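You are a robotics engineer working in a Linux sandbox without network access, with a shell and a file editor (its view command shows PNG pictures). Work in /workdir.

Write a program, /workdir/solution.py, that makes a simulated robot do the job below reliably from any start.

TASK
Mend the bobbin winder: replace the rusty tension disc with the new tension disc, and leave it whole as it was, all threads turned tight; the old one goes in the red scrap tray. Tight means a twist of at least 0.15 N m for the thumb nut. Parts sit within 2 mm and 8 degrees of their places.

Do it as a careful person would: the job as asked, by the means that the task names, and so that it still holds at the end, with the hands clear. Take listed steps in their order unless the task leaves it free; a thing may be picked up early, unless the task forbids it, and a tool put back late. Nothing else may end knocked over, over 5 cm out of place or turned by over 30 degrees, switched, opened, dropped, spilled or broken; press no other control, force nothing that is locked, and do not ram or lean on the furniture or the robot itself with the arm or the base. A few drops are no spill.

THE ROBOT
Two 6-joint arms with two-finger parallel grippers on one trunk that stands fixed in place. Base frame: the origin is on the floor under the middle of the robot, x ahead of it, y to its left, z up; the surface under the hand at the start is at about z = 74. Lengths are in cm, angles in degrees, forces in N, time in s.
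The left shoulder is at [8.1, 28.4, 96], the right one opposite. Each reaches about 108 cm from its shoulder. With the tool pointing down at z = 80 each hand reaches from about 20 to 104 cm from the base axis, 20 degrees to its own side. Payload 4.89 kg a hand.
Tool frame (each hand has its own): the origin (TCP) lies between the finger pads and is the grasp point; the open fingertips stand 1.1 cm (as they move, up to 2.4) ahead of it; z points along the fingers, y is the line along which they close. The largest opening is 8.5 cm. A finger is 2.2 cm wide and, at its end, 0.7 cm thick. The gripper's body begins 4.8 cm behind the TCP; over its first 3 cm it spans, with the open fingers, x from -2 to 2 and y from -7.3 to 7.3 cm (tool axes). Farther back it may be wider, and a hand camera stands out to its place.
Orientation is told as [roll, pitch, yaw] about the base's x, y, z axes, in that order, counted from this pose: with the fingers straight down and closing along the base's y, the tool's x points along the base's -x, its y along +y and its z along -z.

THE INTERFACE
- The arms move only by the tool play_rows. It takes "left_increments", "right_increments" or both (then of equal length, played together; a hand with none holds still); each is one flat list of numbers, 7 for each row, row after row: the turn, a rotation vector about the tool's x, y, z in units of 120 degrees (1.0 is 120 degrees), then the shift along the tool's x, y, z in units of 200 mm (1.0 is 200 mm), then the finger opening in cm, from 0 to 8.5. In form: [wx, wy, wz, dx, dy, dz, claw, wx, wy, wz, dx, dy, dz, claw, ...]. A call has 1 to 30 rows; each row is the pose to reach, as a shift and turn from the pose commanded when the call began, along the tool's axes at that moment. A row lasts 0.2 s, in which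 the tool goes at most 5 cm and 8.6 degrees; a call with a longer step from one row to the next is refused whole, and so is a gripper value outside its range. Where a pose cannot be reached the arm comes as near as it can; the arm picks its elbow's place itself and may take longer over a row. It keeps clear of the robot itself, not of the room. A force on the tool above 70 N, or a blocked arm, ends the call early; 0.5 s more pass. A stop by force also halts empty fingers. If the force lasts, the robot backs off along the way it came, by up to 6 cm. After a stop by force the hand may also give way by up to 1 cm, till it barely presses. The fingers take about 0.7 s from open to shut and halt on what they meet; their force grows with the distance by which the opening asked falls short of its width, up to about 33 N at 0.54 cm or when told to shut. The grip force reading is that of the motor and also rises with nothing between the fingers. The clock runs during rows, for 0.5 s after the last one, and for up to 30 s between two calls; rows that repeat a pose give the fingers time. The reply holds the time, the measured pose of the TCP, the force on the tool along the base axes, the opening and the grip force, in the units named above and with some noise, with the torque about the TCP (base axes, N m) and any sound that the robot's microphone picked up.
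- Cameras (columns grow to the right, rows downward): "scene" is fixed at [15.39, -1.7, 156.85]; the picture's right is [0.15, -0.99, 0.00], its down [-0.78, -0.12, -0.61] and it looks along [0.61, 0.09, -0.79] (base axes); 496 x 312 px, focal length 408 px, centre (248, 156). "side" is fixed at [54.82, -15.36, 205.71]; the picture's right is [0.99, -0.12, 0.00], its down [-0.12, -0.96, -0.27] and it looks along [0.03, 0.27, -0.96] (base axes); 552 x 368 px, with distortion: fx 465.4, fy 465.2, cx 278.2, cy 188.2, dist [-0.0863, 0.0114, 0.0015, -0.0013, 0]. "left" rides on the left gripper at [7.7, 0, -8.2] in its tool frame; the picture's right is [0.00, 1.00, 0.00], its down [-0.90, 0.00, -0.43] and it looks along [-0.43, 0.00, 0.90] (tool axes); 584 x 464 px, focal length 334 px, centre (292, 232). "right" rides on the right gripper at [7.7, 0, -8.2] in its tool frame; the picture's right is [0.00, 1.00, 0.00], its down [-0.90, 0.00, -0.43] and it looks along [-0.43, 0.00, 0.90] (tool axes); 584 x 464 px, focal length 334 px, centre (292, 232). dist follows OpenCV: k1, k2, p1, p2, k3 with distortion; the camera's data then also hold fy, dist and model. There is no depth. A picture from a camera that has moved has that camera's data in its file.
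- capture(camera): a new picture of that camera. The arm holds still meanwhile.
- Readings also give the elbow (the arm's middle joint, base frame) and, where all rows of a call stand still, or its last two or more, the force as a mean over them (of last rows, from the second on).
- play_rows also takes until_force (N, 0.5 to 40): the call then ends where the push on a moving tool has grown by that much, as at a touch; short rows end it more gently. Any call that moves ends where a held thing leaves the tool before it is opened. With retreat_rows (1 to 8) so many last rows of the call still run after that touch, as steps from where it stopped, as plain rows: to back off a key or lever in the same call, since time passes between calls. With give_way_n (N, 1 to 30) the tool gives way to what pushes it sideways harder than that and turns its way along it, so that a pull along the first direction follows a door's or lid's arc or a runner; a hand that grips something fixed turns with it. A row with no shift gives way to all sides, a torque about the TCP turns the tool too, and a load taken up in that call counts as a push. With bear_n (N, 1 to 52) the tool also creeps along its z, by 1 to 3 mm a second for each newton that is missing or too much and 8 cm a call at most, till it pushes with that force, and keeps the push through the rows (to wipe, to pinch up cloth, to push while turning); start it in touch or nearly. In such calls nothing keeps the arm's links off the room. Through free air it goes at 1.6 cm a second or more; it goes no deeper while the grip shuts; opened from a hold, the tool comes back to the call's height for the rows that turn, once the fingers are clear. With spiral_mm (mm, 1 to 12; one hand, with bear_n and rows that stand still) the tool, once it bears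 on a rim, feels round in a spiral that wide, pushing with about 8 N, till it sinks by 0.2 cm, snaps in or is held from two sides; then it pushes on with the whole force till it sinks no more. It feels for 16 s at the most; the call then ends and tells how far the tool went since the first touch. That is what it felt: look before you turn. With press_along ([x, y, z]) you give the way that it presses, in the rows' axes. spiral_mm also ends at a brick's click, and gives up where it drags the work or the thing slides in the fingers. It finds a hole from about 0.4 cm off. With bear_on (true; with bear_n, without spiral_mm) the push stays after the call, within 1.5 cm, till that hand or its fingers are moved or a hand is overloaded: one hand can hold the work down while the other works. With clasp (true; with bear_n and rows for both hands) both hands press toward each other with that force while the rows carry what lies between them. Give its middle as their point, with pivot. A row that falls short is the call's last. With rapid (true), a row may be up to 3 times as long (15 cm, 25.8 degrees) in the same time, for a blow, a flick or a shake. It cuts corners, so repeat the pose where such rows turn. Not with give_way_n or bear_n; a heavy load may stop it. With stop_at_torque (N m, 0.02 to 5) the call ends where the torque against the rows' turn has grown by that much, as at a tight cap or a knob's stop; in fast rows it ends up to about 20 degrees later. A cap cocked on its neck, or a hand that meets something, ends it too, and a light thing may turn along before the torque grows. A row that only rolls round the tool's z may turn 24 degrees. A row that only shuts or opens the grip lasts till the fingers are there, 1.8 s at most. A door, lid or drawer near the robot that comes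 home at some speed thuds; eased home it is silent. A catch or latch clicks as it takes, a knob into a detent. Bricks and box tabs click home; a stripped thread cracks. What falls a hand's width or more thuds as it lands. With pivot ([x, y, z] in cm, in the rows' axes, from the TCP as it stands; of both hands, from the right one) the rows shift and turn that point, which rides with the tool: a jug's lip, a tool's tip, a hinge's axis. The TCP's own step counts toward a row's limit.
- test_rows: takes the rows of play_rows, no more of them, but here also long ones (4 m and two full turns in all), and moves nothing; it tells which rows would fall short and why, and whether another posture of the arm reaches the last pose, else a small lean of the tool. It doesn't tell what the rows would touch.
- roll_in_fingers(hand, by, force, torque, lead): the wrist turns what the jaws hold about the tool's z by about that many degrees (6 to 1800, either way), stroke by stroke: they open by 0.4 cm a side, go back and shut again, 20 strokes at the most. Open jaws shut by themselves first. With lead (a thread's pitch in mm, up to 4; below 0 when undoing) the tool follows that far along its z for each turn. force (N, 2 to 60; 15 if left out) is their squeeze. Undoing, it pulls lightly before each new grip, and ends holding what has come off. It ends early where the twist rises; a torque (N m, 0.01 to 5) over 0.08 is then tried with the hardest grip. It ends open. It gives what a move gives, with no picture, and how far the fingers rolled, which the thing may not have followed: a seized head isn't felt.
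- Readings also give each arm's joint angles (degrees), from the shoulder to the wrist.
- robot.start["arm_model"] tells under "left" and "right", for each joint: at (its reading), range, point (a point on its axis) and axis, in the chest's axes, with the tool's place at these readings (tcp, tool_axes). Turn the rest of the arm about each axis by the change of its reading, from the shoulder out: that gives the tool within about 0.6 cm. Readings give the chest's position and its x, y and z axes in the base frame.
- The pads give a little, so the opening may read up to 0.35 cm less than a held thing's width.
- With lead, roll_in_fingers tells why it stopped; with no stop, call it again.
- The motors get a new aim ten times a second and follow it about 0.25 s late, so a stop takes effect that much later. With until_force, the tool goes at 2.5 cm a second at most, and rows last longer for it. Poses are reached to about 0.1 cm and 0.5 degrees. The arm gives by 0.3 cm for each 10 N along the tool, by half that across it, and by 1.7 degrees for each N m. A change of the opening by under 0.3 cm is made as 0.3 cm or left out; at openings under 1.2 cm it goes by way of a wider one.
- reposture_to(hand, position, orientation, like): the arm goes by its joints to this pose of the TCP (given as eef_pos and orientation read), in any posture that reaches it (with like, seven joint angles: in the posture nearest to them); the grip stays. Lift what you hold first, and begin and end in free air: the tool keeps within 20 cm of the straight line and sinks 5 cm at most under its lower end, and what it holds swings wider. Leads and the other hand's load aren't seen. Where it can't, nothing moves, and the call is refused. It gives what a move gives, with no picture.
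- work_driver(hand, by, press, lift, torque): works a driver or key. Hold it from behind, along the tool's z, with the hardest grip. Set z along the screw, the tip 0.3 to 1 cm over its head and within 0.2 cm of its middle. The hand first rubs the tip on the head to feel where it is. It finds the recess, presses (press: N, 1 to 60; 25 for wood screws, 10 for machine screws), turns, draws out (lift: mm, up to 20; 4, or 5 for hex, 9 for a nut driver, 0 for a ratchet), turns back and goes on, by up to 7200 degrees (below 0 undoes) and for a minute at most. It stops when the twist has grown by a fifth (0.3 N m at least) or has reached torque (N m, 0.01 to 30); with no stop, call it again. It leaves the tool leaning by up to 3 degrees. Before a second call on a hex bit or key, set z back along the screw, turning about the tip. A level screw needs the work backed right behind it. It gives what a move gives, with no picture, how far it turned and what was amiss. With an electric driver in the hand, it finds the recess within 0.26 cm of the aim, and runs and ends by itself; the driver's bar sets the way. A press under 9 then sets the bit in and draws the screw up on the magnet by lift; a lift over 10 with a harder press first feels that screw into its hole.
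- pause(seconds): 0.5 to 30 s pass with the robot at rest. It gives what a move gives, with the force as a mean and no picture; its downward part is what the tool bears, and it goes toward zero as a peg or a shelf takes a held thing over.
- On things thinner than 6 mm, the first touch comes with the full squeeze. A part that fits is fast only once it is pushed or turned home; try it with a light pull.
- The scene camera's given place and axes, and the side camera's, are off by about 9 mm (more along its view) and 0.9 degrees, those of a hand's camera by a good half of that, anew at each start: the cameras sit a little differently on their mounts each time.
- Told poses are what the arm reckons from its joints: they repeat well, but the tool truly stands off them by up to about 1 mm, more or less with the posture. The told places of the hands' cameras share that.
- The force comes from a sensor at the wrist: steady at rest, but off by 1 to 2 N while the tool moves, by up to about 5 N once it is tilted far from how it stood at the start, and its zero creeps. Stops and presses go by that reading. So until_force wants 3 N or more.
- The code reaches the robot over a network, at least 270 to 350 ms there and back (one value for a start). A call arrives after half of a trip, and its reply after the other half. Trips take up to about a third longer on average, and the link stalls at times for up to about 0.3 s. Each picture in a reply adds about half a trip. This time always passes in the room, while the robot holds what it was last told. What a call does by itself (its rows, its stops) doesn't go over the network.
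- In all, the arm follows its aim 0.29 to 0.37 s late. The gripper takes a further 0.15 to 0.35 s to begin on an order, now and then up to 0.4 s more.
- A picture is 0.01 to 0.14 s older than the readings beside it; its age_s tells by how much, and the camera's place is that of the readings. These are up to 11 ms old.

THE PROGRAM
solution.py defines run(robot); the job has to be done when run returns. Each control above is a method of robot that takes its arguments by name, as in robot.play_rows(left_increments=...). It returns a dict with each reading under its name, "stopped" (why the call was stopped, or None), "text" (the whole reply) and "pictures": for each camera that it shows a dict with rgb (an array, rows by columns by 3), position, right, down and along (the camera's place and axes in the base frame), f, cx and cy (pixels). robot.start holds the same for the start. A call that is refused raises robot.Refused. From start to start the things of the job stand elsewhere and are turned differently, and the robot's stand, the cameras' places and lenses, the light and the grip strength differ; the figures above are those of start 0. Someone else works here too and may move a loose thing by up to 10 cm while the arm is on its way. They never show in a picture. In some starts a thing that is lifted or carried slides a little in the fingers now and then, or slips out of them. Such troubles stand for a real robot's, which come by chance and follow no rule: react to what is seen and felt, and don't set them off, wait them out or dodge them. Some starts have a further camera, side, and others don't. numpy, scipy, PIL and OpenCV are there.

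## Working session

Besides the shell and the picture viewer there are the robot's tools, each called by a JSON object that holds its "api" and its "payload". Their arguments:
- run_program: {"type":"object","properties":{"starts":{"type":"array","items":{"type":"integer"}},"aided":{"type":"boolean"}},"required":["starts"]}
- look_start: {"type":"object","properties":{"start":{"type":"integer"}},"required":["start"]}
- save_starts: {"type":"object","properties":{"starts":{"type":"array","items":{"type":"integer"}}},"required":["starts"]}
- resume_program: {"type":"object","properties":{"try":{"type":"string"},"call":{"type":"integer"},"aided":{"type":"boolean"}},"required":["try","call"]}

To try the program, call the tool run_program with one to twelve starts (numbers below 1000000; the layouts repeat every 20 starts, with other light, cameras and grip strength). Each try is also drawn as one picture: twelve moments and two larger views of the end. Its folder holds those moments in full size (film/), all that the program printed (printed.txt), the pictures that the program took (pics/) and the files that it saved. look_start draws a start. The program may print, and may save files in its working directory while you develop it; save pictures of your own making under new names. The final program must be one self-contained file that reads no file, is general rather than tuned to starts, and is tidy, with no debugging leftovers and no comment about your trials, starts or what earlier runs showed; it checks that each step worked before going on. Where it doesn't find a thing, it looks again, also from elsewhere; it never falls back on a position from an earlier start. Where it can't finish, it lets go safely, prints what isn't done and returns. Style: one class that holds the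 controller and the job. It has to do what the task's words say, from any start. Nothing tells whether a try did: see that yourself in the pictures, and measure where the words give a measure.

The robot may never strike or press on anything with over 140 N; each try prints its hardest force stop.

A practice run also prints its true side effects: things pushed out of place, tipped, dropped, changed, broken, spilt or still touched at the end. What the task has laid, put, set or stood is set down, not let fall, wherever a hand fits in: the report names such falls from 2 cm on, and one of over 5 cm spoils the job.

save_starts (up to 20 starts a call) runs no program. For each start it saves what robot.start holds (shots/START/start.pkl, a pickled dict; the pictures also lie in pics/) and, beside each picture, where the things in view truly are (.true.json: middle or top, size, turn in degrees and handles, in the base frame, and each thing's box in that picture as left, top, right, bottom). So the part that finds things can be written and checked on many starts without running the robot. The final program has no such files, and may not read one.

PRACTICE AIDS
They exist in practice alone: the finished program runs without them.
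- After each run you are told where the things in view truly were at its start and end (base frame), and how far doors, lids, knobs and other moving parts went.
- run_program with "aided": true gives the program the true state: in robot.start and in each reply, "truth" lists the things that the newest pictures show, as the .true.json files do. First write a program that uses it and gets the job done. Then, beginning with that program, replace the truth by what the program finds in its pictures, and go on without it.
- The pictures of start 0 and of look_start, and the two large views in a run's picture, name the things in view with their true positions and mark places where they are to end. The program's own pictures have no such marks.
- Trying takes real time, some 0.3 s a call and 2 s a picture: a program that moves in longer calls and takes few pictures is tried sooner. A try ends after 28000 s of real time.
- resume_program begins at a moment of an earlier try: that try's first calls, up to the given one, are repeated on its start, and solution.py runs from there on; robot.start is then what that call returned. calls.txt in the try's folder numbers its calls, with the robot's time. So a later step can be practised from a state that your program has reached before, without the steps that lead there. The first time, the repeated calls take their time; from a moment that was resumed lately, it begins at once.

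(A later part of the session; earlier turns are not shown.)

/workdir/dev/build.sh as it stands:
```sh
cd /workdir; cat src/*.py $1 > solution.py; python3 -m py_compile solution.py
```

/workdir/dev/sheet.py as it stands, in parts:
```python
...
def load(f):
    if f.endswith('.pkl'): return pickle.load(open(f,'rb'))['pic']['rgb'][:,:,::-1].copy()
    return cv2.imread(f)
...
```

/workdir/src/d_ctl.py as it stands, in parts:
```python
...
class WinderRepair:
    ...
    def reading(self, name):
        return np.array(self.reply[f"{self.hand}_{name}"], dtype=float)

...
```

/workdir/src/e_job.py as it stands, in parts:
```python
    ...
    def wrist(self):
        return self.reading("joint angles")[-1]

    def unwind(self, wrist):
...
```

{"api": "run_program", "payload": {"starts": [1,2,3,4,5,6,7,8,10,11,12,13], "aided": true}}

```text
start 1: the program ran to its end; ended at 309 s after 60 calls; force stops 0; side effects: mend nut is still touched; picture: runs/012_start1/film.png
truly, at the start (base frame, cm): tension disc middle [48.6, 5.5, 75.9], turned -135.0 degrees; tension disc middle [73.4, 11.2, 82.0], turned -135.0 degrees; brass washer middle [73.4, 11.2, 82.8], turned -135.0 degrees; tension spring middle [73.4, 11.2, 83.7], turned -135.0 degrees; thumb nut middle [73.4, 11.2, 85.1], turned -135.0 degrees; rusty tension disc middle [73.4, 11.2, 81.7], turned -135.0 degrees; red scrap tray top [53.3, -2.9, 74.4], turned -38.0 degrees; scrap tray middle [53.3, -2.9, 75.2], turned -128.0 degrees; winder leaflet middle [87.7, -8.3, 87.3], turned -130.0 degrees
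truly, at the end (base frame, cm): tension disc middle [48.6, 5.5, 75.9], turned -135.0 degrees; tension disc middle [73.4, 11.2, 82.0], turned -135.0 degrees; brass washer middle [73.4, 11.2, 82.8], turned -135.0 degrees; tension spring middle [73.4, 11.2, 83.7], turned -135.0 degrees; thumb nut middle [73.4, 11.3, 87.5], turned 71.0 degrees; rusty tension disc middle [73.4, 11.2, 81.7], turned -135.0 degrees; red scrap tray top [53.3, -2.9, 74.4], turned -38.0 degrees; winder leaflet middle [87.7, -8.3, 87.3], turned -130.0 degrees; scrap tray middle [53.3, -2.9, 75.2], turned -128.0 degrees
FAILED 308.2 the hand did not get to [73.4 11.3 88.8]: None

start 2: the program ran to its end; ended at 1030 s after 374 calls; force stops 0; side effects: none; picture: runs/012_start2/film.png
truly, at the start (base frame, cm): tension disc middle [38.2, -20.5, 75.9], turned 180.0 degrees; tension disc middle [59.8, -34.0, 82.0], turned 180.0 degrees; brass washer middle [59.8, -34.0, 82.8], turned 180.0 degrees; tension spring middle [59.8, -34.0, 83.7], turned 180.0 degrees; thumb nut middle [59.8, -34.0, 85.1], turned 180.0 degrees; rusty tension disc middle [59.8, -34.0, 81.7], turned 180.0 degrees; red scrap tray top [33.3, -37.9, 74.4], turned -79.0 degrees; winder leaflet middle [58.5, -60.7, 87.3], turned 176.0 degrees; scrap tray middle [33.3, -37.9, 75.2], turned -169.0 degrees
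truly, at the end (base frame, cm): 
done

start 3: the program ran to its end; ended at 304 s after 60 calls; force stops 0; side effects: mend nut is still touched; picture: runs/012_start3/film.png
truly, at the start (base frame, cm): tension disc middle [41.5, 5.4, 75.9], turned -135.0 degrees; tension disc middle [66.3, 11.2, 82.0], turned -135.0 degrees; felt washer middle [66.3, 11.2, 82.4], turned -135.0 degrees; brass washer middle [66.3, 11.2, 82.8], turned -135.0 degrees; tension spring middle [66.3, 11.2, 83.7], turned -135.0 degrees; thumb nut middle [66.3, 11.2, 85.1], turned -135.0 degrees; rusty tension disc middle [66.3, 11.2, 81.7], turned -135.0 degrees; red scrap tray top [52.4, -7.4, 74.4], turned -56.0 degrees; scrap tray middle [52.4, -7.4, 75.2], turned -146.0 degrees; winder leaflet middle [78.7, -9.4, 87.3], turned -142.0 degrees
truly, at the end (base frame, cm): tension disc middle [41.5, 5.4, 75.9], turned -135.0 degrees; tension disc middle [66.3, 11.2, 82.0], turned -135.0 degrees; brass washer middle [66.3, 11.2, 82.8], turned -135.0 degrees; tension spring middle [66.3, 11.2, 83.7], turned -135.0 degrees; thumb nut middle [66.5, 11.4, 87.5], turned 71.0 degrees; rusty tension disc middle [66.3, 11.2, 81.7], turned -135.0 degrees; red scrap tray top [52.4, -7.4, 74.4], turned -56.0 degrees; winder leaflet middle [78.7, -9.4, 87.3], turned -142.0 degrees; scrap tray middle [52.4, -7.4, 75.2], turned -146.0 degrees
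FAILED 302.8 the hand did not get to [66.3 11.4 88.8]: None

start 4: the program ran to its end; ended at 325 s after 73 calls; force stops 0; side effects: mend nut is still touched; picture: runs/012_start4/film.png
truly, at the start (base frame, cm): tension disc middle [45.0, 1.9, 75.9], turned -135.0 degrees; tension disc middle [69.9, 7.6, 82.0], turned -135.0 degrees; brass washer middle [69.9, 7.6, 82.8], turned -135.0 degrees; tension spring middle [69.9, 7.6, 83.7], turned -135.0 degrees; thumb nut middle [69.9, 7.6, 85.1], turned -135.0 degrees; rusty tension disc middle [69.9, 7.6, 81.7], turned -135.0 degrees; red scrap tray top [52.7, -9.9, 74.4], turned -39.0 degrees; scrap tray middle [52.7, -9.9, 75.2], turned -129.0 degrees
truly, at the end (base frame, cm): tension disc middle [45.0, 1.9, 75.9], turned -135.0 degrees; tension disc middle [69.9, 7.6, 82.0], turned -135.0 degrees; brass washer middle [69.9, 7.6, 82.8], turned -135.0 degrees; tension spring middle [69.9, 7.6, 83.7], turned -135.0 degrees; thumb nut middle [70.0, 7.8, 87.6], turned 69.0 degrees; rusty tension disc middle [69.9, 7.6, 81.7], turned -135.0 degrees; red scrap tray top [52.7, -9.9, 74.4], turned -39.0 degrees; winder leaflet middle [83.4, -6.8, 87.3], turned -137.0 degrees; scrap tray middle [52.7, -9.9, 75.2], turned -129.0 degrees
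FAILED 324.0 the hand did not get to [69.8  7.7 88.8]: None

start 5: the program ran to its end; ended at 320 s after 59 calls; force stops 0; side effects: mend nut is still touched; picture: runs/012_start5/film.png
truly, at the start (base frame, cm): tension disc middle [52.1, 9.0, 75.9], turned -135.0 degrees; tension disc middle [76.9, 14.7, 82.0], turned -135.0 degrees; brass washer middle [76.9, 14.7, 82.8], turned -135.0 degrees; tension spring middle [76.9, 14.7, 83.7], turned -135.0 degrees; thumb nut middle [76.9, 14.7, 85.1], turned -135.0 degrees; rusty tension disc middle [76.9, 14.7, 81.7], turned -135.0 degrees; red scrap tray top [56.8, -0.4, 74.4], turned -29.0 degrees; scrap tray middle [56.8, -0.4, 75.2], turned -119.0 degrees
truly, at the end (base frame, cm): tension disc middle [52.1, 9.0, 75.9], turned -135.0 degrees; tension disc middle [76.9, 14.7, 82.0], turned -135.0 degrees; brass washer middle [76.9, 14.7, 82.8], turned -135.0 degrees; tension spring middle [76.9, 14.7, 83.7], turned -135.0 degrees; thumb nut middle [76.9, 14.8, 87.5], turned 75.0 degrees; rusty tension disc middle [76.9, 14.7, 81.7], turned -135.0 degrees; red scrap tray top [56.8, -0.4, 74.4], turned -29.0 degrees; winder leaflet middle [95.2, 7.2, 87.3], turned -130.0 degrees; scrap tray middle [56.8, -0.4, 75.2], turned -119.0 degrees
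FAILED 318.2 the hand did not get to [76.9 14.8 88.7]: None

start 6: the program ran to its end; ended at 318 s after 64 calls; force stops 0; side effects: mend nut is still touched; picture: runs/012_start6/film.png
truly, at the start (base frame, cm): tension disc middle [48.6, 5.4, 75.9], turned -135.0 degrees; tension disc middle [73.4, 11.2, 82.0], turned -135.0 degrees; brass washer middle [73.4, 11.2, 82.8], turned -135.0 degrees; tension spring middle [73.4, 11.2, 83.7], turned -135.0 degrees; thumb nut middle [73.4, 11.2, 85.1], turned -135.0 degrees; rusty tension disc middle [73.4, 11.2, 81.7], turned -135.0 degrees; red scrap tray top [57.6, -5.4, 74.4], turned -59.0 degrees; scrap tray middle [57.6, -5.4, 75.2], turned -149.0 degrees; winder leaflet middle [88.3, -12.6, 87.3], turned -139.0 degrees
truly, at the end (base frame, cm): tension disc middle [48.6, 5.4, 75.9], turned -135.0 degrees; tension disc middle [73.4, 11.2, 82.0], turned -135.0 degrees; brass washer middle [73.4, 11.2, 82.8], turned -135.0 degrees; tension spring middle [73.4, 11.2, 83.7], turned -135.0 degrees; thumb nut middle [73.5, 11.4, 87.6], turned 71.0 degrees; rusty tension disc middle [73.4, 11.2, 81.7], turned -135.0 degrees; red scrap tray top [57.6, -5.4, 74.4], turned -59.0 degrees; scrap tray middle [57.6, -5.4, 75.2], turned -149.0 degrees; winder leaflet middle [88.3, -12.6, 87.3], turned -139.0 degrees
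FAILED 316.6 the hand did not get to [73.4 11.3 88.7]: None

start 7: the program ran to its end; ended at 322 s after 69 calls; force stops 0; side effects: mend nut is still touched; picture: runs/012_start7/film.png
truly, at the start (base frame, cm): tension disc middle [45.0, 1.9, 75.9], turned -135.0 degrees; tension disc middle [69.9, 7.6, 82.0], turned -135.0 degrees; felt washer middle [69.9, 7.6, 82.4], turned -135.0 degrees; brass washer middle [69.9, 7.6, 82.8], turned -135.0 degrees; tension spring middle [69.9, 7.6, 83.7], turned -135.0 degrees; thumb nut middle [69.9, 7.6, 85.1], turned -135.0 degrees; rusty tension disc middle [69.9, 7.6, 81.7], turned -135.0 degrees; red scrap tray top [49.7, -8.8, 74.4], turned -56.0 degrees; winder leaflet middle [75.0, -12.9, 87.3], turned -133.0 degrees; scrap tray middle [49.7, -8.8, 75.2], turned -146.0 degrees
truly, at the end (base frame, cm): tension disc middle [45.0, 1.9, 75.9], turned -135.0 degrees; tension disc middle [69.9, 7.6, 82.0], turned -135.0 degrees; felt washer middle [69.9, 7.6, 82.4], turned -135.0 degrees; brass washer middle [69.9, 7.6, 82.8], turned -135.0 degrees; tension spring middle [69.9, 7.6, 83.7], turned -135.0 degrees; thumb nut middle [70.0, 7.9, 87.6], turned 70.0 degrees; rusty tension disc middle [69.9, 7.6, 81.7], turned -135.0 degrees; red scrap tray top [49.7, -8.8, 74.4], turned -56.0 degrees; winder leaflet middle [75.0, -12.9, 87.3], turned -133.0 degrees; scrap tray middle [49.7, -8.8, 75.2], turned -146.0 degrees
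FAILED 321.3 the hand did not get to [69.8  7.9 88.7]: None

start 8: the program ran to its end; ended at 309 s after 62 calls; force stops 0; side effects: mend nut is still touched; picture: runs/012_start8/film.png
truly, at the start (base frame, cm): tension disc middle [45.0, 1.9, 75.9], turned -135.0 degrees; tension disc middle [69.9, 7.6, 82.0], turned -135.0 degrees; brass washer middle [69.9, 7.6, 82.8], turned -135.0 degrees; tension spring middle [69.9, 7.6, 83.7], turned -135.0 degrees; thumb nut middle [69.9, 7.6, 85.1], turned -135.0 degrees; rusty tension disc middle [69.9, 7.6, 81.7], turned -135.0 degrees; red scrap tray top [50.8, -4.7, 74.4], turned -45.0 degrees; winder leaflet middle [81.0, -12.5, 87.3], turned -132.0 degrees; scrap tray middle [50.8, -4.7, 75.2], turned -135.0 degrees
truly, at the end (base frame, cm): tension disc middle [45.0, 1.9, 75.9], turned -135.0 degrees; tension disc middle [69.9, 7.6, 82.0], turned -135.0 degrees; brass washer middle [69.9, 7.6, 82.8], turned -135.0 degrees; tension spring middle [69.9, 7.6, 83.7], turned -135.0 degrees; thumb nut middle [70.0, 7.7, 87.6], turned 67.0 degrees; rusty tension disc middle [69.9, 7.6, 81.7], turned -135.0 degrees; red scrap tray top [50.8, -4.7, 74.4], turned -45.0 degrees; winder leaflet middle [81.0, -12.5, 87.3], turned -132.0 degrees; scrap tray middle [50.8, -4.7, 75.2], turned -135.0 degrees
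FAILED 307.4 the hand did not get to [69.9  7.8 88.8]: None

start 10: the program ran to its end; ended at 314 s after 64 calls; force stops 0; side effects: mend nut is still touched; picture: runs/012_start10/film.png
truly, at the start (base frame, cm): tension disc middle [55.6, 12.5, 75.9], turned -135.0 degrees; tension disc middle [80.5, 18.2, 82.0], turned -135.0 degrees; brass washer middle [80.5, 18.2, 82.8], turned -135.0 degrees; tension spring middle [80.5, 18.2, 83.7], turned -135.0 degrees; thumb nut middle [80.5, 18.2, 85.1], turned -135.0 degrees; rusty tension disc middle [80.5, 18.2, 81.7], turned -135.0 degrees; red scrap tray top [64.6, -0.3, 74.4], turned -33.0 degrees; scrap tray middle [64.6, -0.3, 75.2], turned -123.0 degrees
truly, at the end (base frame, cm): tension disc middle [55.6, 12.5, 75.9], turned -135.0 degrees; tension disc middle [80.5, 18.2, 82.0], turned -135.0 degrees; brass washer middle [80.5, 18.2, 82.8], turned -135.0 degrees; tension spring middle [80.5, 18.2, 83.7], turned -135.0 degrees; thumb nut middle [80.4, 18.3, 87.5], turned 77.0 degrees; rusty tension disc middle [80.5, 18.2, 81.7], turned -135.0 degrees; red scrap tray top [64.6, -0.3, 74.4], turned -33.0 degrees; winder leaflet middle [91.9, -7.7, 87.3], turned -129.0 degrees; scrap tray middle [64.6, -0.3, 75.2], turned -123.0 degrees
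FAILED 312.9 the hand did not get to [80.5 18.3 88.8]: None

start 11: the program ran to its end; ended at 327 s after 70 calls; force stops 0; side effects: mend nut is still touched; picture: runs/012_start11/film.png
truly, at the start (base frame, cm): tension disc middle [45.0, 1.9, 75.9], turned -135.0 degrees; tension disc middle [69.9, 7.6, 82.0], turned -135.0 degrees; brass washer middle [69.9, 7.6, 82.8], turned -135.0 degrees; tension spring middle [69.9, 7.6, 83.7], turned -135.0 degrees; thumb nut middle [69.9, 7.6, 85.1], turned -135.0 degrees; rusty tension disc middle [69.9, 7.6, 81.7], turned -135.0 degrees; red scrap tray top [58.3, -16.8, 74.4], turned -29.0 degrees; scrap tray middle [58.3, -16.8, 75.2], turned -119.0 degrees
truly, at the end (base frame, cm): tension disc middle [45.0, 1.9, 75.9], turned -135.0 degrees; tension disc middle [69.9, 7.6, 82.0], turned -135.0 degrees; brass washer middle [69.9, 7.6, 82.8], turned -135.0 degrees; tension spring middle [69.9, 7.6, 83.7], turned -135.0 degrees; thumb nut middle [70.0, 7.8, 87.6], turned 67.0 degrees; rusty tension disc middle [69.9, 7.6, 81.7], turned -135.0 degrees; red scrap tray top [58.3, -16.8, 74.4], turned -29.0 degrees; winder leaflet middle [88.0, -2.2, 87.3], turned -129.0 degrees; scrap tray middle [58.3, -16.8, 75.2], turned -119.0 degrees
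FAILED 326.2 the hand did not get to [69.9  7.8 88.7]: None

start 12: the program ran to its end; ended at 1049 s after 362 calls; force stops 0; side effects: none; picture: runs/012_start12/film.png
truly, at the start (base frame, cm): tension disc middle [48.2, -25.5, 75.9], turned 180.0 degrees; tension disc middle [69.8, -39.0, 82.0], turned 180.0 degrees; brass washer middle [69.8, -39.0, 82.8], turned 180.0 degrees; tension spring middle [69.8, -39.0, 83.7], turned 180.0 degrees; thumb nut middle [69.8, -39.0, 85.1], turned 180.0 degrees; rusty tension disc middle [69.8, -39.0, 81.7], turned 180.0 degrees; red scrap tray top [46.6, -36.8, 74.4], turned -106.0 degrees; winder leaflet middle [62.8, -64.5, 87.3], turned 161.0 degrees; scrap tray middle [46.6, -36.8, 75.2], turned 164.0 degrees
truly, at the end (base frame, cm): tension disc middle [69.8, -39.0, 81.7], turned -165.0 degrees; tension disc middle [69.8, -39.0, 82.0], turned -178.0 degrees; brass washer middle [69.8, -39.1, 82.8], turned -180.0 degrees; thumb nut middle [69.8, -39.0, 85.1], turned 32.0 degrees; rusty tension disc middle [46.5, -37.0, 74.6], turned -180.0 degrees; red scrap tray top [46.6, -36.8, 74.4], turned -106.0 degrees; winder leaflet middle [62.8, -64.5, 87.3], turned 161.0 degrees; scrap tray middle [46.6, -36.8, 75.2], turned 164.0 degrees
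done

start 13: the program ran to its end; ended at 320 s after 62 calls; force stops 0; side effects: mend nut is still touched; picture: runs/012_start13/film.png
truly, at the start (base frame, cm): tension disc middle [48.6, 5.4, 75.9], turned -135.0 degrees; tension disc middle [73.4, 11.2, 82.0], turned -135.0 degrees; brass washer middle [73.4, 11.2, 82.8], turned -135.0 degrees; tension spring middle [73.4, 11.2, 83.7], turned -135.0 degrees; thumb nut middle [73.4, 11.2, 85.1], turned -135.0 degrees; rusty tension disc middle [73.4, 11.2, 81.7], turned -135.0 degrees; red scrap tray top [59.7, -6.9, 74.4], turned -26.0 degrees; scrap tray middle [59.7, -6.9, 75.2], turned -116.0 degrees; winder leaflet middle [83.0, -10.8, 87.3], turned -130.0 degrees
truly, at the end (base frame, cm): tension disc middle [48.6, 5.4, 75.9], turned -135.0 degrees; tension disc middle [73.4, 11.2, 82.0], turned -135.0 degrees; brass washer middle [73.4, 11.2, 82.8], turned -135.0 degrees; tension spring middle [73.4, 11.2, 83.7], turned -135.0 degrees; thumb nut middle [73.5, 11.4, 87.6], turned 70.0 degrees; rusty tension disc middle [73.4, 11.2, 81.7], turned -135.0 degrees; red scrap tray top [59.7, -6.9, 74.4], turned -26.0 degrees; winder leaflet middle [83.0, -10.8, 87.3], turned -130.0 degrees; scrap tray middle [59.7, -6.9, 75.2], turned -116.0 degrees
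FAILED 318.8 the hand did not get to [73.5 11.4 88.7]: None
```

```bash
cd /workdir; cat runs/012_start1/full.txt; tail -8 runs/012_start1/calls.txt; grep -v see runs/012_start2/full.txt | cut -c1-130; grep -o "left_joint angles: [^]]*" runs/011_start0/printed.txt | head -3; python3 -c "
import pickle; s=pickle.load(open('shots/0/start.pkl','rb')); print(s['arm_model']['left'] if not isinstance(s['arm_model']['left'],dict) else {k:str(v)[-300:] for k,v in s['arm_model']['left'].items()}); print([k for k in s])"
```

```text
70 grip thumb nut: e -0.00 +0.04 up -0.01 F [ 0. -0.  0.] gap 3.47 yaw -44 
100 roll: e -0.08 +0.10 up +0.09 F [ 0. -0. -0.] gap 3.78 yaw 136 
138 roll: e -0.03 +0.11 up +0.13 F [ 0.  0. -0.] gap 3.78 yaw 136 
174 roll: e -0.01 +0.12 up +0.14 F [ 0. -0.  0.] gap 3.78 yaw 135 
211 roll: e +0.02 +0.11 up +0.20 F [-0. -1.  0.] gap 3.78 yaw 135 
247 roll: e -0.09 +0.12 up +0.08 F [ 0.  0. -0.] gap 3.78 yaw 135 
283 roll: e -0.02 +0.11 up +0.13 F [ 0. -0.  0.] gap 3.78 yaw 135 
304 roll: e -0.04 +0.11 up +0.57 F [ 0. -0. -1.] gap 2.5 yaw 135 it has come off its thread and is still held
    see failed [('tensi', 82.0, 0), ('brass', 82.8, 0), ('tensi', 83.7, 0), ('thumb', 87.5, 0), ('rusty', 81.7, 180)]
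53 283.4 s roll_in_fingers
54 285.4 s play_rows
55 303.8 s roll_in_fingers
56 305.5 s play_rows
57 307.0 s play_rows
58 308.2 s play_rows
59 308.5 s capture
60 309.1 s capture
76 grip thumb nut: e -0.04 +0.00 up -0.01 F [-0.  0.  0.] gap 3.47 yaw -90 
110 roll: e -0.02 -0.09 up +0.18 F [0. 0. 0.] gap 3.76 yaw 90 
146 roll: e +0.01 -0.08 up +0.15 F [0. 0. 1.] gap 3.76 yaw 91 
183 roll: e +0.06 -0.09 up +0.25 F [0. 1. 1.] gap 3.81 yaw 90 
219 roll: e -0.02 -0.09 up +0.18 F [ 1.  1. -0.] gap 3.76 yaw 90 
256 roll: e +0.09 -0.09 up +0.20 F [0. 0. 0.] gap 3.76 yaw 90 
292 roll: e -0.01 -0.10 up +0.21 F [-0.  0.  0.] gap 3.76 yaw 90 
313 roll: e +0.14 +0.00 up +0.57 F [ 0.  0. -1.] gap 2.48 yaw 150 it has come off its thread and is still held
328 parked thumb nut: e +0.03 +0.03 up +0.11 F [ 1. -1.  1.] gap 2.48 yaw -90 stopped in row 10
352 grip spring: e -0.09 +0.00 up -0.04 F [ 0.  0. -0.] gap 2.88 yaw -90 
368 parked spring: e -0.01 -0.01 up +0.07 F [1. 0. 1.] gap 1.84 yaw -90 
386 grip brass washer: e -0.03 +0.03 up +0.02 F [ 1.  1. -0.] gap 3.33 yaw -90 
403 parked brass washer: e -0.01 +0.01 up +0.04 F [1. 0. 2.] gap 2.27 yaw -90 
418 grip felt washer: e +0.02 +0.01 up +0.01 F [0. 0. 1.] gap 2.96 yaw -90 
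434 parked felt washer: e -0.01 +0.01 up +0.09 F [ 4. -0.  3.] gap 2.0 yaw -90 
450 grip upper disc: e -0.00 +0.01 up -0.01 F [0. 0. 1.] gap 3.55 yaw -90 
460 failed upper disc: e +0.00 +0.03 up +0.09 F [ 2. -0.  1.] gap 2.59 yaw -90 stopped in row 6 
476 grip upper disc: e +0.04 -0.02 up -0.01 F [-0. -0.  0.] gap 3.6 yaw -90 
493 parked upper disc: e +0.06 +0.02 up +0.06 F [ 1. -0.  2.] gap 2.59 yaw -90 
508 grip rusty disc: e +0.01 +0.02 up +0.01 F [1. 0. 1.] gap 3.55 yaw -90 
533 tray: e +0.02 -0.00 up +0.06 F [-0.  0.  0.] gap 2.59 yaw -90 
550 grip new disc: e -0.01 +0.03 up -0.02 F [-0.  0.  1.] gap 3.65 yaw -90 
579 put new disc: e +0.00 +0.05 up -0.01 F [0. 0. 1.] gap 2.59 yaw -90 
596 grip upper disc: e -0.04 -0.00 up +0.02 F [-0.  0.  0.] gap 3.55 yaw -90 
625 put upper disc: e +0.02 +0.07 up +0.06 F [3. 4. 2.] gap 2.59 yaw -90 
641 grip felt washer: e -0.01 -0.02 up -0.00 F [0. 0. 1.] gap 2.96 yaw -90 
658 put felt washer: e +0.03 +0.05 up +0.07 F [ 0. -0.  0.] gap 2.0 yaw -90 
684 grip brass washer: e -0.01 -0.06 up +0.05 F [ 0. -0.  0.] gap 3.28 yaw -90 
704 put brass washer: e -0.02 +0.06 up +0.09 F [3. 1. 2.] gap 2.27 yaw -90 
723 grip spring: e -0.03 +0.03 up +0.02 F [ 0. -0.  1.] gap 2.88 yaw -90 
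750 put spring: e +0.00 +0.05 up +0.08 F [0. 0. 0.] gap 1.84 yaw -90 
771 grip thumb nut: e -0.01 -0.04 up +0.01 F [-0.  1.  1.] gap 3.52 yaw -90 
797 nut set: e +0.02 +0.11 up +0.62 F [4. 1. 1.] gap 2.43 yaw -90 stopped in row 4 
836 roll: e +0.01 +0.08 up -0.01 F [0. 0. 0.] gap 3.71 yaw -90 
868 roll: e -0.02 +0.10 up -0.03 F [0. 0. 1.] gap 3.65 yaw -90 
899 roll: e -0.02 +0.10 up -0.04 F [ 0. -0.  0.] gap 3.65 yaw -90 
932 roll: e -0.03 +0.09 up -0.09 F [0. 1. 1.] gap 3.65 yaw -90 
964 roll: e -0.05 +0.09 up -0.04 F [0. 0. 0.] gap 3.65 yaw -90 
995 roll: e +0.01 +0.10 up -0.07 F [0. 0. 0.] gap 3.65 yaw -90 
1022 roll: e -0.08 -0.05 up +0.04 F [-0.  0.  1.] gap 3.65 yaw 22 the twist at the wrist rose to the torque asked for
{'at': '[-8.94, 8.36, 0.01, 86.14, 94.55, 90.1, -8.84]', 'range': '[[-170.0, 170.0], [-95.0, 112.0], [0.0, 0.0], [2.0, 164.0], [-66.0, 273.0], [-170.0, 170.0], [-175.0, 175.0]]', 'point': '[[6.0, 42.0, 0.0], [8.14, 28.37, 0.0], [8.14, 28.37, 0.0], [12.21, 42.27, 42.05], [50.82, 48.34, 38.98], [52.79, 35.79, 38.98], [62.67, 37.37, 28.99]]', 'axis': '[[0.0, 0.0, -1.0], [-0.1553, 0.9879, 0.0], [0.0, 0.0, 0.0], [-0.1553, 0.9879, 0.0], [0.1553, -0.9879, 0.0], [0.9879, 0.1553, 0.0011], [-0.0008, -0.002, 1.0]]', 'slides': '[False, False, False, False, False, False, False]', 'tcp': '[62.69, 37.39, 14.78]', 'tool_axes': '[[-1.0, -0.0017, -0.0008], [-0.0017, 1.0, 0.002], [0.0008, 0.002, -1.0]]'}
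['stopped', 'text', 't', 'left_eef_pos', 'left_orientation', 'left_wrist_force', 'left_torque', 'left_finger_gap', 'left_grip_force', 'left_joint angles', 'left_elbow', 'right_eef_pos', 'right_orientation', 'right_wrist_force', 'right_torque', 'right_finger_gap', 'right_grip_force', 'right_joint angles', 'right_elbow', 'chest position', 'chest axes', 'pictures', 'arm_model']
```

```bash
cd /workdir; grep -B1 -A1 "lifted upper" runs/012_start2/full.txt | cut -c1-150; grep -E "fail|block|spiral|STOP|SOUND" runs/012_start12/full.txt; python3 - <<'E'
p='src/e_job.py'; s=open(p).read()
s=s.replace('''        return self.reading("joint angles")[-1]
''','''        """The last joint's angle, counted about the tool's z."""
        model = self.robot.start["arm_model"][self.hand]
        return self.reading("joint angles")[-1] * np.sign(np.dot(model["axis"][-1], model["tool_axes"][2]))
''')
open(p,'w').write(s)
import pickle,numpy as np
s=pickle.load(open('shots/0/start.pkl','rb'))
for h in('left','right'): m=s['arm_model'][h]; print(np.dot(m['axis'][-1],m['tool_axes'][2]))
E
sh dev/build.sh dev/tail_full.py
```

```text
450 grip upper disc: e -0.00 +0.01 up -0.01 F [0. 0. 1.] gap 3.55 yaw -90 
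    see lifted upper disc [('tensi', 84.8, 0), ('rusty', 84.5, 180)]
460 failed upper disc: e +0.00 +0.03 up +0.09 F [ 2. -0.  1.] gap 2.59 yaw -90 stopped in row 6 
476 grip upper disc: e +0.04 -0.02 up -0.01 F [-0. -0.  0.] gap 3.6 yaw -90 
    see lifted upper disc [('tensi', 84.8, 0), ('rusty', 81.7, 180)]
    see over peg upper disc [('tensi', 77.2, 0)]
573 blocked new disc: e -0.01 -0.01 up +0.03 F [0. 1. 0.] gap 2.61 yaw -90 stopped in row 4 
    see blocked new disc [('felt ', 81.4, 0), ('tensi', 85.7, 179)]
  STOP 581.5 [ 69.9 -39.   81.2] 2.61 stopped in row 3 (right hand): it sank and bears again, or is held from two sides; the commanded pose is now the measured one
582 spiral new disc: e -0.06 -0.11 up -3.89 F [-1. -0.  1.] gap 2.61 yaw -90 stopped in row 3 (right hand): it sank and bears again, or is held from two sides; the commanded pose is now t
    see spiral new disc [('tensi', 81.8, 180)]
634 blocked upper disc: e +0.01 -0.05 up +0.03 F [ 0.  0. -1.] gap 2.61 yaw -90 stopped in row 5 
    see blocked upper disc [('tensi', 81.8, 180), ('tensi', 85.6, 0)]
  STOP 641.0 [ 69.9 -38.9  81.6] 2.61 stopped in row 3 (right hand): it sank and bears again, or is held from two sides; the commanded pose is now the measured one
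641 spiral upper disc: e -0.02 -0.09 up -3.46 F [-0.  1.  2.] gap 2.61 yaw -90 stopped in row 3 (right hand): it sank and bears again, or is held from two sides; the commanded pose is now t
    see spiral upper disc [('tensi', 81.8, 180), ('tensi', 82.2, 1)]
726 blocked brass washer: e +0.01 -0.01 up +0.05 F [ 0.  0. -1.] gap 2.29 yaw -90 stopped in row 4 
    see blocked brass washer [('tensi', 81.7, 180), ('tensi', 82.0, 0), ('felt ', 82.4, 0), ('brass', 85.7, 0)]
  STOP 733.4 [ 69.9 -38.9  82.2] 2.29 stopped in row 3 (right hand): it sank and bears again, or is held from two sides; the commanded pose is now the measured one
733 spiral brass washer: e -0.04 -0.07 up -2.84 F [-0.  0.  1.] gap 2.29 yaw -90 stopped in row 3 (right hand): it sank and bears again, or is held from two sides; the commanded pose is now t
    see spiral brass washer [('tensi', 81.7, 180), ('tensi', 82.0, 0), ('felt ', 82.4, 0), ('brass', 82.8, 0)]
-1.00000464
1.00000202
```

{"api": "run_program", "payload": {"starts": [1,3,4,5,6,7,8,10,11,13,14,15], "aided": true}}

```text
start 1: the program ran to its end; ended at 1073 s after 390 calls; force stops 0; side effects: none; picture: runs/013_start1/film.png
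truly, at the start (base frame, cm): tension disc middle [48.6, 5.5, 75.9], turned -135.0 degrees; tension disc middle [73.4, 11.2, 82.0], turned -135.0 degrees; brass washer middle [73.4, 11.2, 82.8], turned -135.0 degrees; tension spring middle [73.4, 11.2, 83.7], turned -135.0 degrees; thumb nut middle [73.4, 11.2, 85.1], turned -135.0 degrees; rusty tension disc middle [73.4, 11.2, 81.7], turned -135.0 degrees; red scrap tray top [53.3, -2.9, 74.4], turned -38.0 degrees; scrap tray middle [53.3, -2.9, 75.2], turned -128.0 degrees; winder leaflet middle [87.7, -8.3, 87.3], turned -130.0 degrees
truly, at the end (base frame, cm): 
done

start 3: the program ran to its end; ended at 1034 s after 384 calls; force stops 0; side effects: none; picture: runs/013_start3/film.png
truly, at the start (base frame, cm): tension disc middle [41.5, 5.4, 75.9], turned -135.0 degrees; tension disc middle [66.3, 11.2, 82.0], turned -135.0 degrees; felt washer middle [66.3, 11.2, 82.4], turned -135.0 degrees; brass washer middle [66.3, 11.2, 82.8], turned -135.0 degrees; tension spring middle [66.3, 11.2, 83.7], turned -135.0 degrees; thumb nut middle [66.3, 11.2, 85.1], turned -135.0 degrees; rusty tension disc middle [66.3, 11.2, 81.7], turned -135.0 degrees; red scrap tray top [52.4, -7.4, 74.4], turned -56.0 degrees; scrap tray middle [52.4, -7.4, 75.2], turned -146.0 degrees; winder leaflet middle [78.7, -9.4, 87.3], turned -142.0 degrees
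truly, at the end (base frame, cm): tension disc middle [66.3, 11.2, 81.7], turned -135.0 degrees; tension disc middle [66.3, 11.2, 82.0], turned -119.0 degrees; brass washer middle [66.3, 11.1, 82.8], turned -136.0 degrees; tension spring middle [66.3, 11.1, 83.7], turned -135.0 degrees; thumb nut middle [66.3, 11.2, 85.1], turned 135.0 degrees; rusty tension disc middle [52.2, -7.5, 74.6], turned -135.0 degrees; red scrap tray top [52.4, -7.4, 74.4], turned -56.0 degrees; winder leaflet middle [78.7, -9.4, 87.3], turned -142.0 degrees; scrap tray middle [52.4, -7.4, 75.2], turned -146.0 degrees
done

start 4: the program ran to its end; ended at 1037 s after 379 calls; force stops 0; side effects: none; picture: runs/013_start4/film.png
truly, at the start (base frame, cm): tension disc middle [45.0, 1.9, 75.9], turned -135.0 degrees; tension disc middle [69.9, 7.6, 82.0], turned -135.0 degrees; brass washer middle [69.9, 7.6, 82.8], turned -135.0 degrees; tension spring middle [69.9, 7.6, 83.7], turned -135.0 degrees; thumb nut middle [69.9, 7.6, 85.1], turned -135.0 degrees; rusty tension disc middle [69.9, 7.6, 81.7], turned -135.0 degrees; red scrap tray top [52.7, -9.9, 74.4], turned -39.0 degrees; scrap tray middle [52.7, -9.9, 75.2], turned -129.0 degrees
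truly, at the end (base frame, cm): tension disc middle [69.9, 7.7, 81.7], turned -135.0 degrees; tension disc middle [69.9, 7.7, 82.0], turned -120.0 degrees; brass washer middle [69.9, 7.6, 82.8], turned -120.0 degrees; tension spring middle [69.9, 7.7, 83.7], turned -120.0 degrees; thumb nut middle [69.9, 7.6, 85.1], turned 129.0 degrees; rusty tension disc middle [52.6, -10.0, 74.6], turned -134.0 degrees; red scrap tray top [52.7, -9.9, 74.4], turned -39.0 degrees; winder leaflet middle [83.4, -6.8, 87.3], turned -137.0 degrees; scrap tray middle [52.7, -9.9, 75.2], turned -129.0 degrees
done

start 5: the program ran to its end; ended at 324 s after 60 calls; force stops 0; side effects: none; picture: runs/013_start5/film.png
truly, at the start (base frame, cm): tension disc middle [52.1, 9.0, 75.9], turned -135.0 degrees; tension disc middle [76.9, 14.7, 82.0], turned -135.0 degrees; brass washer middle [76.9, 14.7, 82.8], turned -135.0 degrees; tension spring middle [76.9, 14.7, 83.7], turned -135.0 degrees; thumb nut middle [76.9, 14.7, 85.1], turned -135.0 degrees; rusty tension disc middle [76.9, 14.7, 81.7], turned -135.0 degrees; red scrap tray top [56.8, -0.4, 74.4], turned -29.0 degrees; scrap tray middle [56.8, -0.4, 75.2], turned -119.0 degrees
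truly, at the end (base frame, cm): 
FAILED 322.0 the hand did not get to [72.6 29.5 88.7]: stopped in row 7 (left hand): the held thing left the tool; the commanded pose is now the measured one

start 6: the program ran to its end; ended at 1042 s after 367 calls; force stops 0; side effects: none; picture: runs/013_start6/film.png
truly, at the start (base frame, cm): tension disc middle [48.6, 5.4, 75.9], turned -135.0 degrees; tension disc middle [73.4, 11.2, 82.0], turned -135.0 degrees; brass washer middle [73.4, 11.2, 82.8], turned -135.0 degrees; tension spring middle [73.4, 11.2, 83.7], turned -135.0 degrees; thumb nut middle [73.4, 11.2, 85.1], turned -135.0 degrees; rusty tension disc middle [73.4, 11.2, 81.7], turned -135.0 degrees; red scrap tray top [57.6, -5.4, 74.4], turned -59.0 degrees; scrap tray middle [57.6, -5.4, 75.2], turned -149.0 degrees; winder leaflet middle [88.3, -12.6, 87.3], turned -139.0 degrees
truly, at the end (base frame, cm): tension disc middle [73.4, 11.1, 81.7], turned -136.0 degrees; tension disc middle [73.4, 11.1, 82.0], turned -136.0 degrees; brass washer middle [73.4, 11.1, 82.8], turned -121.0 degrees; tension spring middle [73.4, 11.2, 83.7], turned -135.0 degrees; thumb nut middle [73.4, 11.2, 85.1], turned 133.0 degrees; rusty tension disc middle [57.3, -5.6, 74.6], turned -136.0 degrees; red scrap tray top [57.6, -5.4, 74.4], turned -59.0 degrees; winder leaflet middle [88.3, -12.6, 87.3], turned -139.0 degrees; scrap tray middle [57.6, -5.4, 75.2], turned -149.0 degrees
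done

start 7: the program ran to its end; ended at 1023 s after 386 calls; force stops 0; side effects: none; picture: runs/013_start7/film.png
truly, at the start (base frame, cm): tension disc middle [45.0, 1.9, 75.9], turned -135.0 degrees; tension disc middle [69.9, 7.6, 82.0], turned -135.0 degrees; felt washer middle [69.9, 7.6, 82.4], turned -135.0 degrees; brass washer middle [69.9, 7.6, 82.8], turned -135.0 degrees; tension spring middle [69.9, 7.6, 83.7], turned -135.0 degrees; thumb nut middle [69.9, 7.6, 85.1], turned -135.0 degrees; rusty tension disc middle [69.9, 7.6, 81.7], turned -135.0 degrees; red scrap tray top [49.7, -8.8, 74.4], turned -56.0 degrees; winder leaflet middle [75.0, -12.9, 87.3], turned -133.0 degrees; scrap tray middle [49.7, -8.8, 75.2], turned -146.0 degrees
truly, at the end (base frame, cm): 
done

start 8: the program ran to its end; ended at 1131 s after 438 calls; force stops 0; side effects: none; picture: runs/013_start8/film.png
truly, at the start (base frame, cm): tension disc middle [45.0, 1.9, 75.9], turned -135.0 degrees; tension disc middle [69.9, 7.6, 82.0], turned -135.0 degrees; brass washer middle [69.9, 7.6, 82.8], turned -135.0 degrees; tension spring middle [69.9, 7.6, 83.7], turned -135.0 degrees; thumb nut middle [69.9, 7.6, 85.1], turned -135.0 degrees; rusty tension disc middle [69.9, 7.6, 81.7], turned -135.0 degrees; red scrap tray top [50.8, -4.7, 74.4], turned -45.0 degrees; winder leaflet middle [81.0, -12.5, 87.3], turned -132.0 degrees; scrap tray middle [50.8, -4.7, 75.2], turned -135.0 degrees
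truly, at the end (base frame, cm): 
done

start 10: the program ran to its end; ended at 1063 s after 392 calls; force stops 0; side effects: none; picture: runs/013_start10/film.png
truly, at the start (base frame, cm): tension disc middle [55.6, 12.5, 75.9], turned -135.0 degrees; tension disc middle [80.5, 18.2, 82.0], turned -135.0 degrees; brass washer middle [80.5, 18.2, 82.8], turned -135.0 degrees; tension spring middle [80.5, 18.2, 83.7], turned -135.0 degrees; thumb nut middle [80.5, 18.2, 85.1], turned -135.0 degrees; rusty tension disc middle [80.5, 18.2, 81.7], turned -135.0 degrees; red scrap tray top [64.6, -0.3, 74.4], turned -33.0 degrees; scrap tray middle [64.6, -0.3, 75.2], turned -123.0 degrees
truly, at the end (base frame, cm): tension disc middle [80.5, 18.2, 81.7], turned -135.0 degrees; tension disc middle [80.5, 18.2, 82.0], turned -138.0 degrees; brass washer middle [80.5, 18.2, 82.8], turned -149.0 degrees; tension spring middle [80.4, 18.2, 83.7], turned -136.0 degrees; thumb nut middle [80.5, 18.2, 85.1], turned 144.0 degrees; rusty tension disc middle [64.3, -0.5, 74.6], turned -136.0 degrees; red scrap tray top [64.6, -0.3, 74.4], turned -33.0 degrees; winder leaflet middle [91.9, -7.7, 87.3], turned -129.0 degrees; scrap tray middle [64.6, -0.3, 75.2], turned -123.0 degrees
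done

start 11: the program ran to its end; ended at 538 s after 187 calls; force stops 0; side effects: mend disc old is still touched; picture: runs/013_start11/film.png
truly, at the start (base frame, cm): tension disc middle [45.0, 1.9, 75.9], turned -135.0 degrees; tension disc middle [69.9, 7.6, 82.0], turned -135.0 degrees; brass washer middle [69.9, 7.6, 82.8], turned -135.0 degrees; tension spring middle [69.9, 7.6, 83.7], turned -135.0 degrees; thumb nut middle [69.9, 7.6, 85.1], turned -135.0 degrees; rusty tension disc middle [69.9, 7.6, 81.7], turned -135.0 degrees; red scrap tray top [58.3, -16.8, 74.4], turned -29.0 degrees; scrap tray middle [58.3, -16.8, 75.2], turned -119.0 degrees
truly, at the end (base frame, cm): tension disc middle [45.0, 1.9, 75.9], turned -135.0 degrees; tension disc middle [51.8, 8.6, 75.8], turned -135.0 degrees; felt washer middle [55.2, 12.1, 75.9], turned -135.0 degrees; brass washer middle [58.6, 15.5, 75.9], turned -134.0 degrees; thumb nut middle [65.3, 22.2, 76.4], turned -135.0 degrees; rusty tension disc middle [52.0, -5.1, 90.3], turned -137.0 degrees; red scrap tray top [58.3, -16.8, 74.4], turned -29.0 degrees; scrap tray middle [58.3, -16.8, 75.2], turned -119.0 degrees; winder leaflet middle [88.0, -2.2, 87.3], turned -129.0 degrees
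FAILED 536.6 the scrap tray was not found

start 13: the program ran to its end; ended at 1070 s after 372 calls; force stops 0; side effects: none; picture: runs/013_start13/film.png
truly, at the start (base frame, cm): tension disc middle [48.6, 5.4, 75.9], turned -135.0 degrees; tension disc middle [73.4, 11.2, 82.0], turned -135.0 degrees; brass washer middle [73.4, 11.2, 82.8], turned -135.0 degrees; tension spring middle [73.4, 11.2, 83.7], turned -135.0 degrees; thumb nut middle [73.4, 11.2, 85.1], turned -135.0 degrees; rusty tension disc middle [73.4, 11.2, 81.7], turned -135.0 degrees; red scrap tray top [59.7, -6.9, 74.4], turned -26.0 degrees; scrap tray middle [59.7, -6.9, 75.2], turned -116.0 degrees; winder leaflet middle [83.0, -10.8, 87.3], turned -130.0 degrees
truly, at the end (base frame, cm): tension disc middle [73.4, 11.2, 81.7], turned -134.0 degrees; tension disc middle [73.4, 11.2, 82.0], turned -132.0 degrees; brass washer middle [73.4, 11.2, 82.8], turned -134.0 degrees; tension spring middle [73.4, 11.2, 83.7], turned -136.0 degrees; thumb nut middle [73.4, 11.2, 85.1], turned 132.0 degrees; rusty tension disc middle [59.5, -6.9, 74.6], turned -135.0 degrees; red scrap tray top [59.7, -6.9, 74.4], turned -26.0 degrees; winder leaflet middle [83.0, -10.8, 87.3], turned -130.0 degrees; scrap tray middle [59.7, -6.9, 75.2], turned -116.0 degrees
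done

start 14: the program ran to its end; ended at 993 s after 364 calls; force stops 0; side effects: none; picture: runs/013_start14/film.png
truly, at the start (base frame, cm): tension disc middle [48.6, 5.4, 75.9], turned -135.0 degrees; tension disc middle [73.4, 11.2, 82.0], turned -135.0 degrees; brass washer middle [73.4, 11.2, 82.8], turned -135.0 degrees; tension spring middle [73.4, 11.2, 83.7], turned -135.0 degrees; thumb nut middle [73.4, 11.2, 85.1], turned -135.0 degrees; rusty tension disc middle [73.4, 11.2, 81.7], turned -135.0 degrees; red scrap tray top [58.3, -4.2, 74.4], turned -42.0 degrees; scrap tray middle [58.3, -4.2, 75.2], turned -132.0 degrees; winder leaflet middle [92.6, 1.7, 87.3], turned -138.0 degrees
truly, at the end (base frame, cm): 
done

start 15: the program ran to its end; ended at 512 s after 182 calls; force stops 0; side effects: mend disc old is still touched; picture: runs/013_start15/film.png
truly, at the start (base frame, cm): tension disc middle [45.0, 1.9, 75.9], turned -135.0 degrees; tension disc middle [69.9, 7.6, 82.0], turned -135.0 degrees; brass washer middle [69.9, 7.6, 82.8], turned -135.0 degrees; tension spring middle [69.9, 7.6, 83.7], turned -135.0 degrees; thumb nut middle [69.9, 7.6, 85.1], turned -135.0 degrees; rusty tension disc middle [69.9, 7.6, 81.7], turned -135.0 degrees; red scrap tray top [59.7, -12.9, 74.4], turned -16.0 degrees; scrap tray middle [59.7, -12.9, 75.2], turned -106.0 degrees
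truly, at the end (base frame, cm): felt washer middle [69.9, 7.6, 81.4], turned -136.0 degrees; tension disc middle [45.0, 1.9, 75.9], turned -135.0 degrees; tension disc middle [51.8, 8.8, 75.8], turned -135.0 degrees; felt washer middle [55.2, 12.1, 75.9], turned -135.0 degrees; brass washer middle [58.6, 15.5, 75.9], turned -135.0 degrees; tension spring middle [61.9, 18.9, 76.4], turned -136.0 degrees; thumb nut middle [65.3, 22.3, 76.4], turned -137.0 degrees; rusty tension disc middle [52.2, -5.0, 90.4], turned -136.0 degrees; red scrap tray top [59.7, -12.9, 74.4], turned -16.0 degrees; scrap tray middle [59.7, -12.9, 75.2], turned -106.0 degrees; winder leaflet middle [89.6, 0.4, 87.3], turned -135.0 degrees
FAILED 509.9 the scrap tray was not found
```

```bash
cd /workdir; cat > dev/ev.sh <<'E'
for d in runs/$1_*; do echo "== $d"; grep -E "fail|block|STOP|SOUND" $d/full.txt | grep -v "see blocked" | grep -v "it sank" | sed 's/; the commanded.*//' | cut -c1-${2:-130}; done
E
sh dev/ev.sh 013; grep -h "^[0-9]* spiral" runs/013*/full.txt | cut -c1-70
```

```text
== runs/013_start1
492 failed upper disc: e +0.02 -0.06 up +0.08 F [-0. -4.  1.] gap 2.61 yaw -44 
714 blocked felt washer: e +0.02 -0.02 up +0.07 F [ 0. -1.  0.] gap 1.99 yaw -44 stopped in row 4 
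765 blocked brass washer: e -0.01 -0.02 up +0.10 F [-0. -2.  1.] gap 2.26 yaw -44 stopped in row 4 
== runs/013_start10
687 blocked felt washer: e +0.01 -0.02 up +0.19 F [-1.  0.  0.] gap 2.0 yaw -45 stopped in row 4 
== runs/013_start11
    see failed [('rusty', 90.3, 180)]
== runs/013_start13
  STOP 476.9 [73.5 11.2 83.7] 2.01 stopped in row 8 (left hand): the held thing left the tool
481 failed upper disc: e -0.03 +0.03 up +0.39 F [ 0. -0.  1.] gap 2.01 yaw -45 stopped in row 3 
716 blocked felt washer: e +0.00 -0.05 up -0.31 F [-0. -0.  1.] gap 1.91 yaw -45 stopped in row 5 
== runs/013_start14
345 failed spring: e -0.03 -0.00 up +0.45 F [-1. -0.  0.] gap 1.56 yaw -47 stopped in row 3 
== runs/013_start15
    see failed [('rusty', 90.4, 180)]
== runs/013_start3
685 blocked felt washer: e -0.02 +0.01 up +0.05 F [0. 0. 1.] gap 2.0 yaw -45 stopped in row 4 
== runs/013_start4
353 failed spring: e -0.02 -0.02 up +0.77 F [0. 0. 1.] gap 1.39 yaw -45 stopped in row 3 
687 blocked felt washer: e -0.03 -0.01 up +0.13 F [0. 0. 0.] gap 1.97 yaw -45 stopped in row 4 
== runs/013_start5
  STOP 322.0 [72.6 29.4 88.7] 1.88 stopped in row 7 (left hand): the held thing left the tool
    see failed []
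== runs/013_start6
498 failed upper disc: e +0.06 -0.01 up +0.08 F [0. 0. 2.] gap 2.6 yaw -45 
== runs/013_start7
456 failed upper disc: e +0.04 +0.01 up -0.00 F [ 0. -0.  1.] gap 2.6 yaw -45 
== runs/013_start8
  STOP 336.5 [69.9  7.6 84.5] 1.27 stopped in row 6 (left hand): the held thing left the tool
340 failed spring: e -0.04 -0.06 up +0.87 F [1. 0. 1.] gap 1.39 yaw -45 stopped in row 3 
  STOP 352.6 [69.9  7.6 84.5] 1.2 stopped in row 6 (left hand): the held thing left the tool
356 failed spring: e -0.05 -0.04 up +1.09 F [ 1. -0.  0.] gap 1.27 yaw -45 stopped in row 3 
  STOP 377.3 [69.9  7.6 84.4] 0.65 stopped in row 6 (left hand): the held thing left the tool
  STOP 381.4 [69.9  7.6 83.8] 1.44 stopped in row 2 (left hand): the held thing left the tool
383 failed spring: e +0.02 +0.01 up +0.76 F [ 0. -0.  2.] gap 1.44 yaw -45 stopped in row 3 
  STOP 400.8 [70.   7.6 84.5] 1.37 stopped in row 6 (left hand): the held thing left the tool
404 failed spring: e -0.08 +0.03 up +0.69 F [1. 0. 2.] gap 1.39 yaw -45 stopped in row 3 
  STOP 426.5 [70.   7.6 84.6] 1.2 stopped in row 7 (left hand): the held thing left the tool
430 failed spring: e -0.08 +0.03 up +1.38 F [-0.  0.  2.] gap 1.2 yaw -45 stopped in row 3 
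  STOP 449.1 [69.9  7.7 84.6] 1.2 stopped in row 7 (left hand): the held thing left the tool
452 failed spring: e +0.01 -0.03 up +1.26 F [ 0. -0.  1.] gap 1.2 yaw -45 stopped in row 2 
  STOP 464.5 [70.   7.6 84.5] 1.25 stopped in row 6 (left hand): the held thing left the tool
468 failed spring: e -0.05 +0.04 up +1.25 F [1. 0. 2.] gap 1.25 yaw -45 stopped in row 3 
721 spiral felt washer: e -0.01 -0.07 up -2.91 F [-0. -0.  2.] gap 1.9
771 spiral brass washer: e -0.02 -0.08 up -2.83 F [-0. -0.  1.] gap 2.
694 spiral felt washer: e +0.07 +0.06 up -2.90 F [-1.  1.  0.] gap 2.0
722 spiral felt washer: e +0.02 -0.04 up -2.88 F [-0. -0.  1.] gap 1.9
691 spiral felt washer: e +0.06 +0.06 up -2.88 F [0. 1. 1.] gap 2.0 ya
695 spiral felt washer: e +0.05 -0.12 up -2.90 F [-0.  1.  1.] gap 1.9
```

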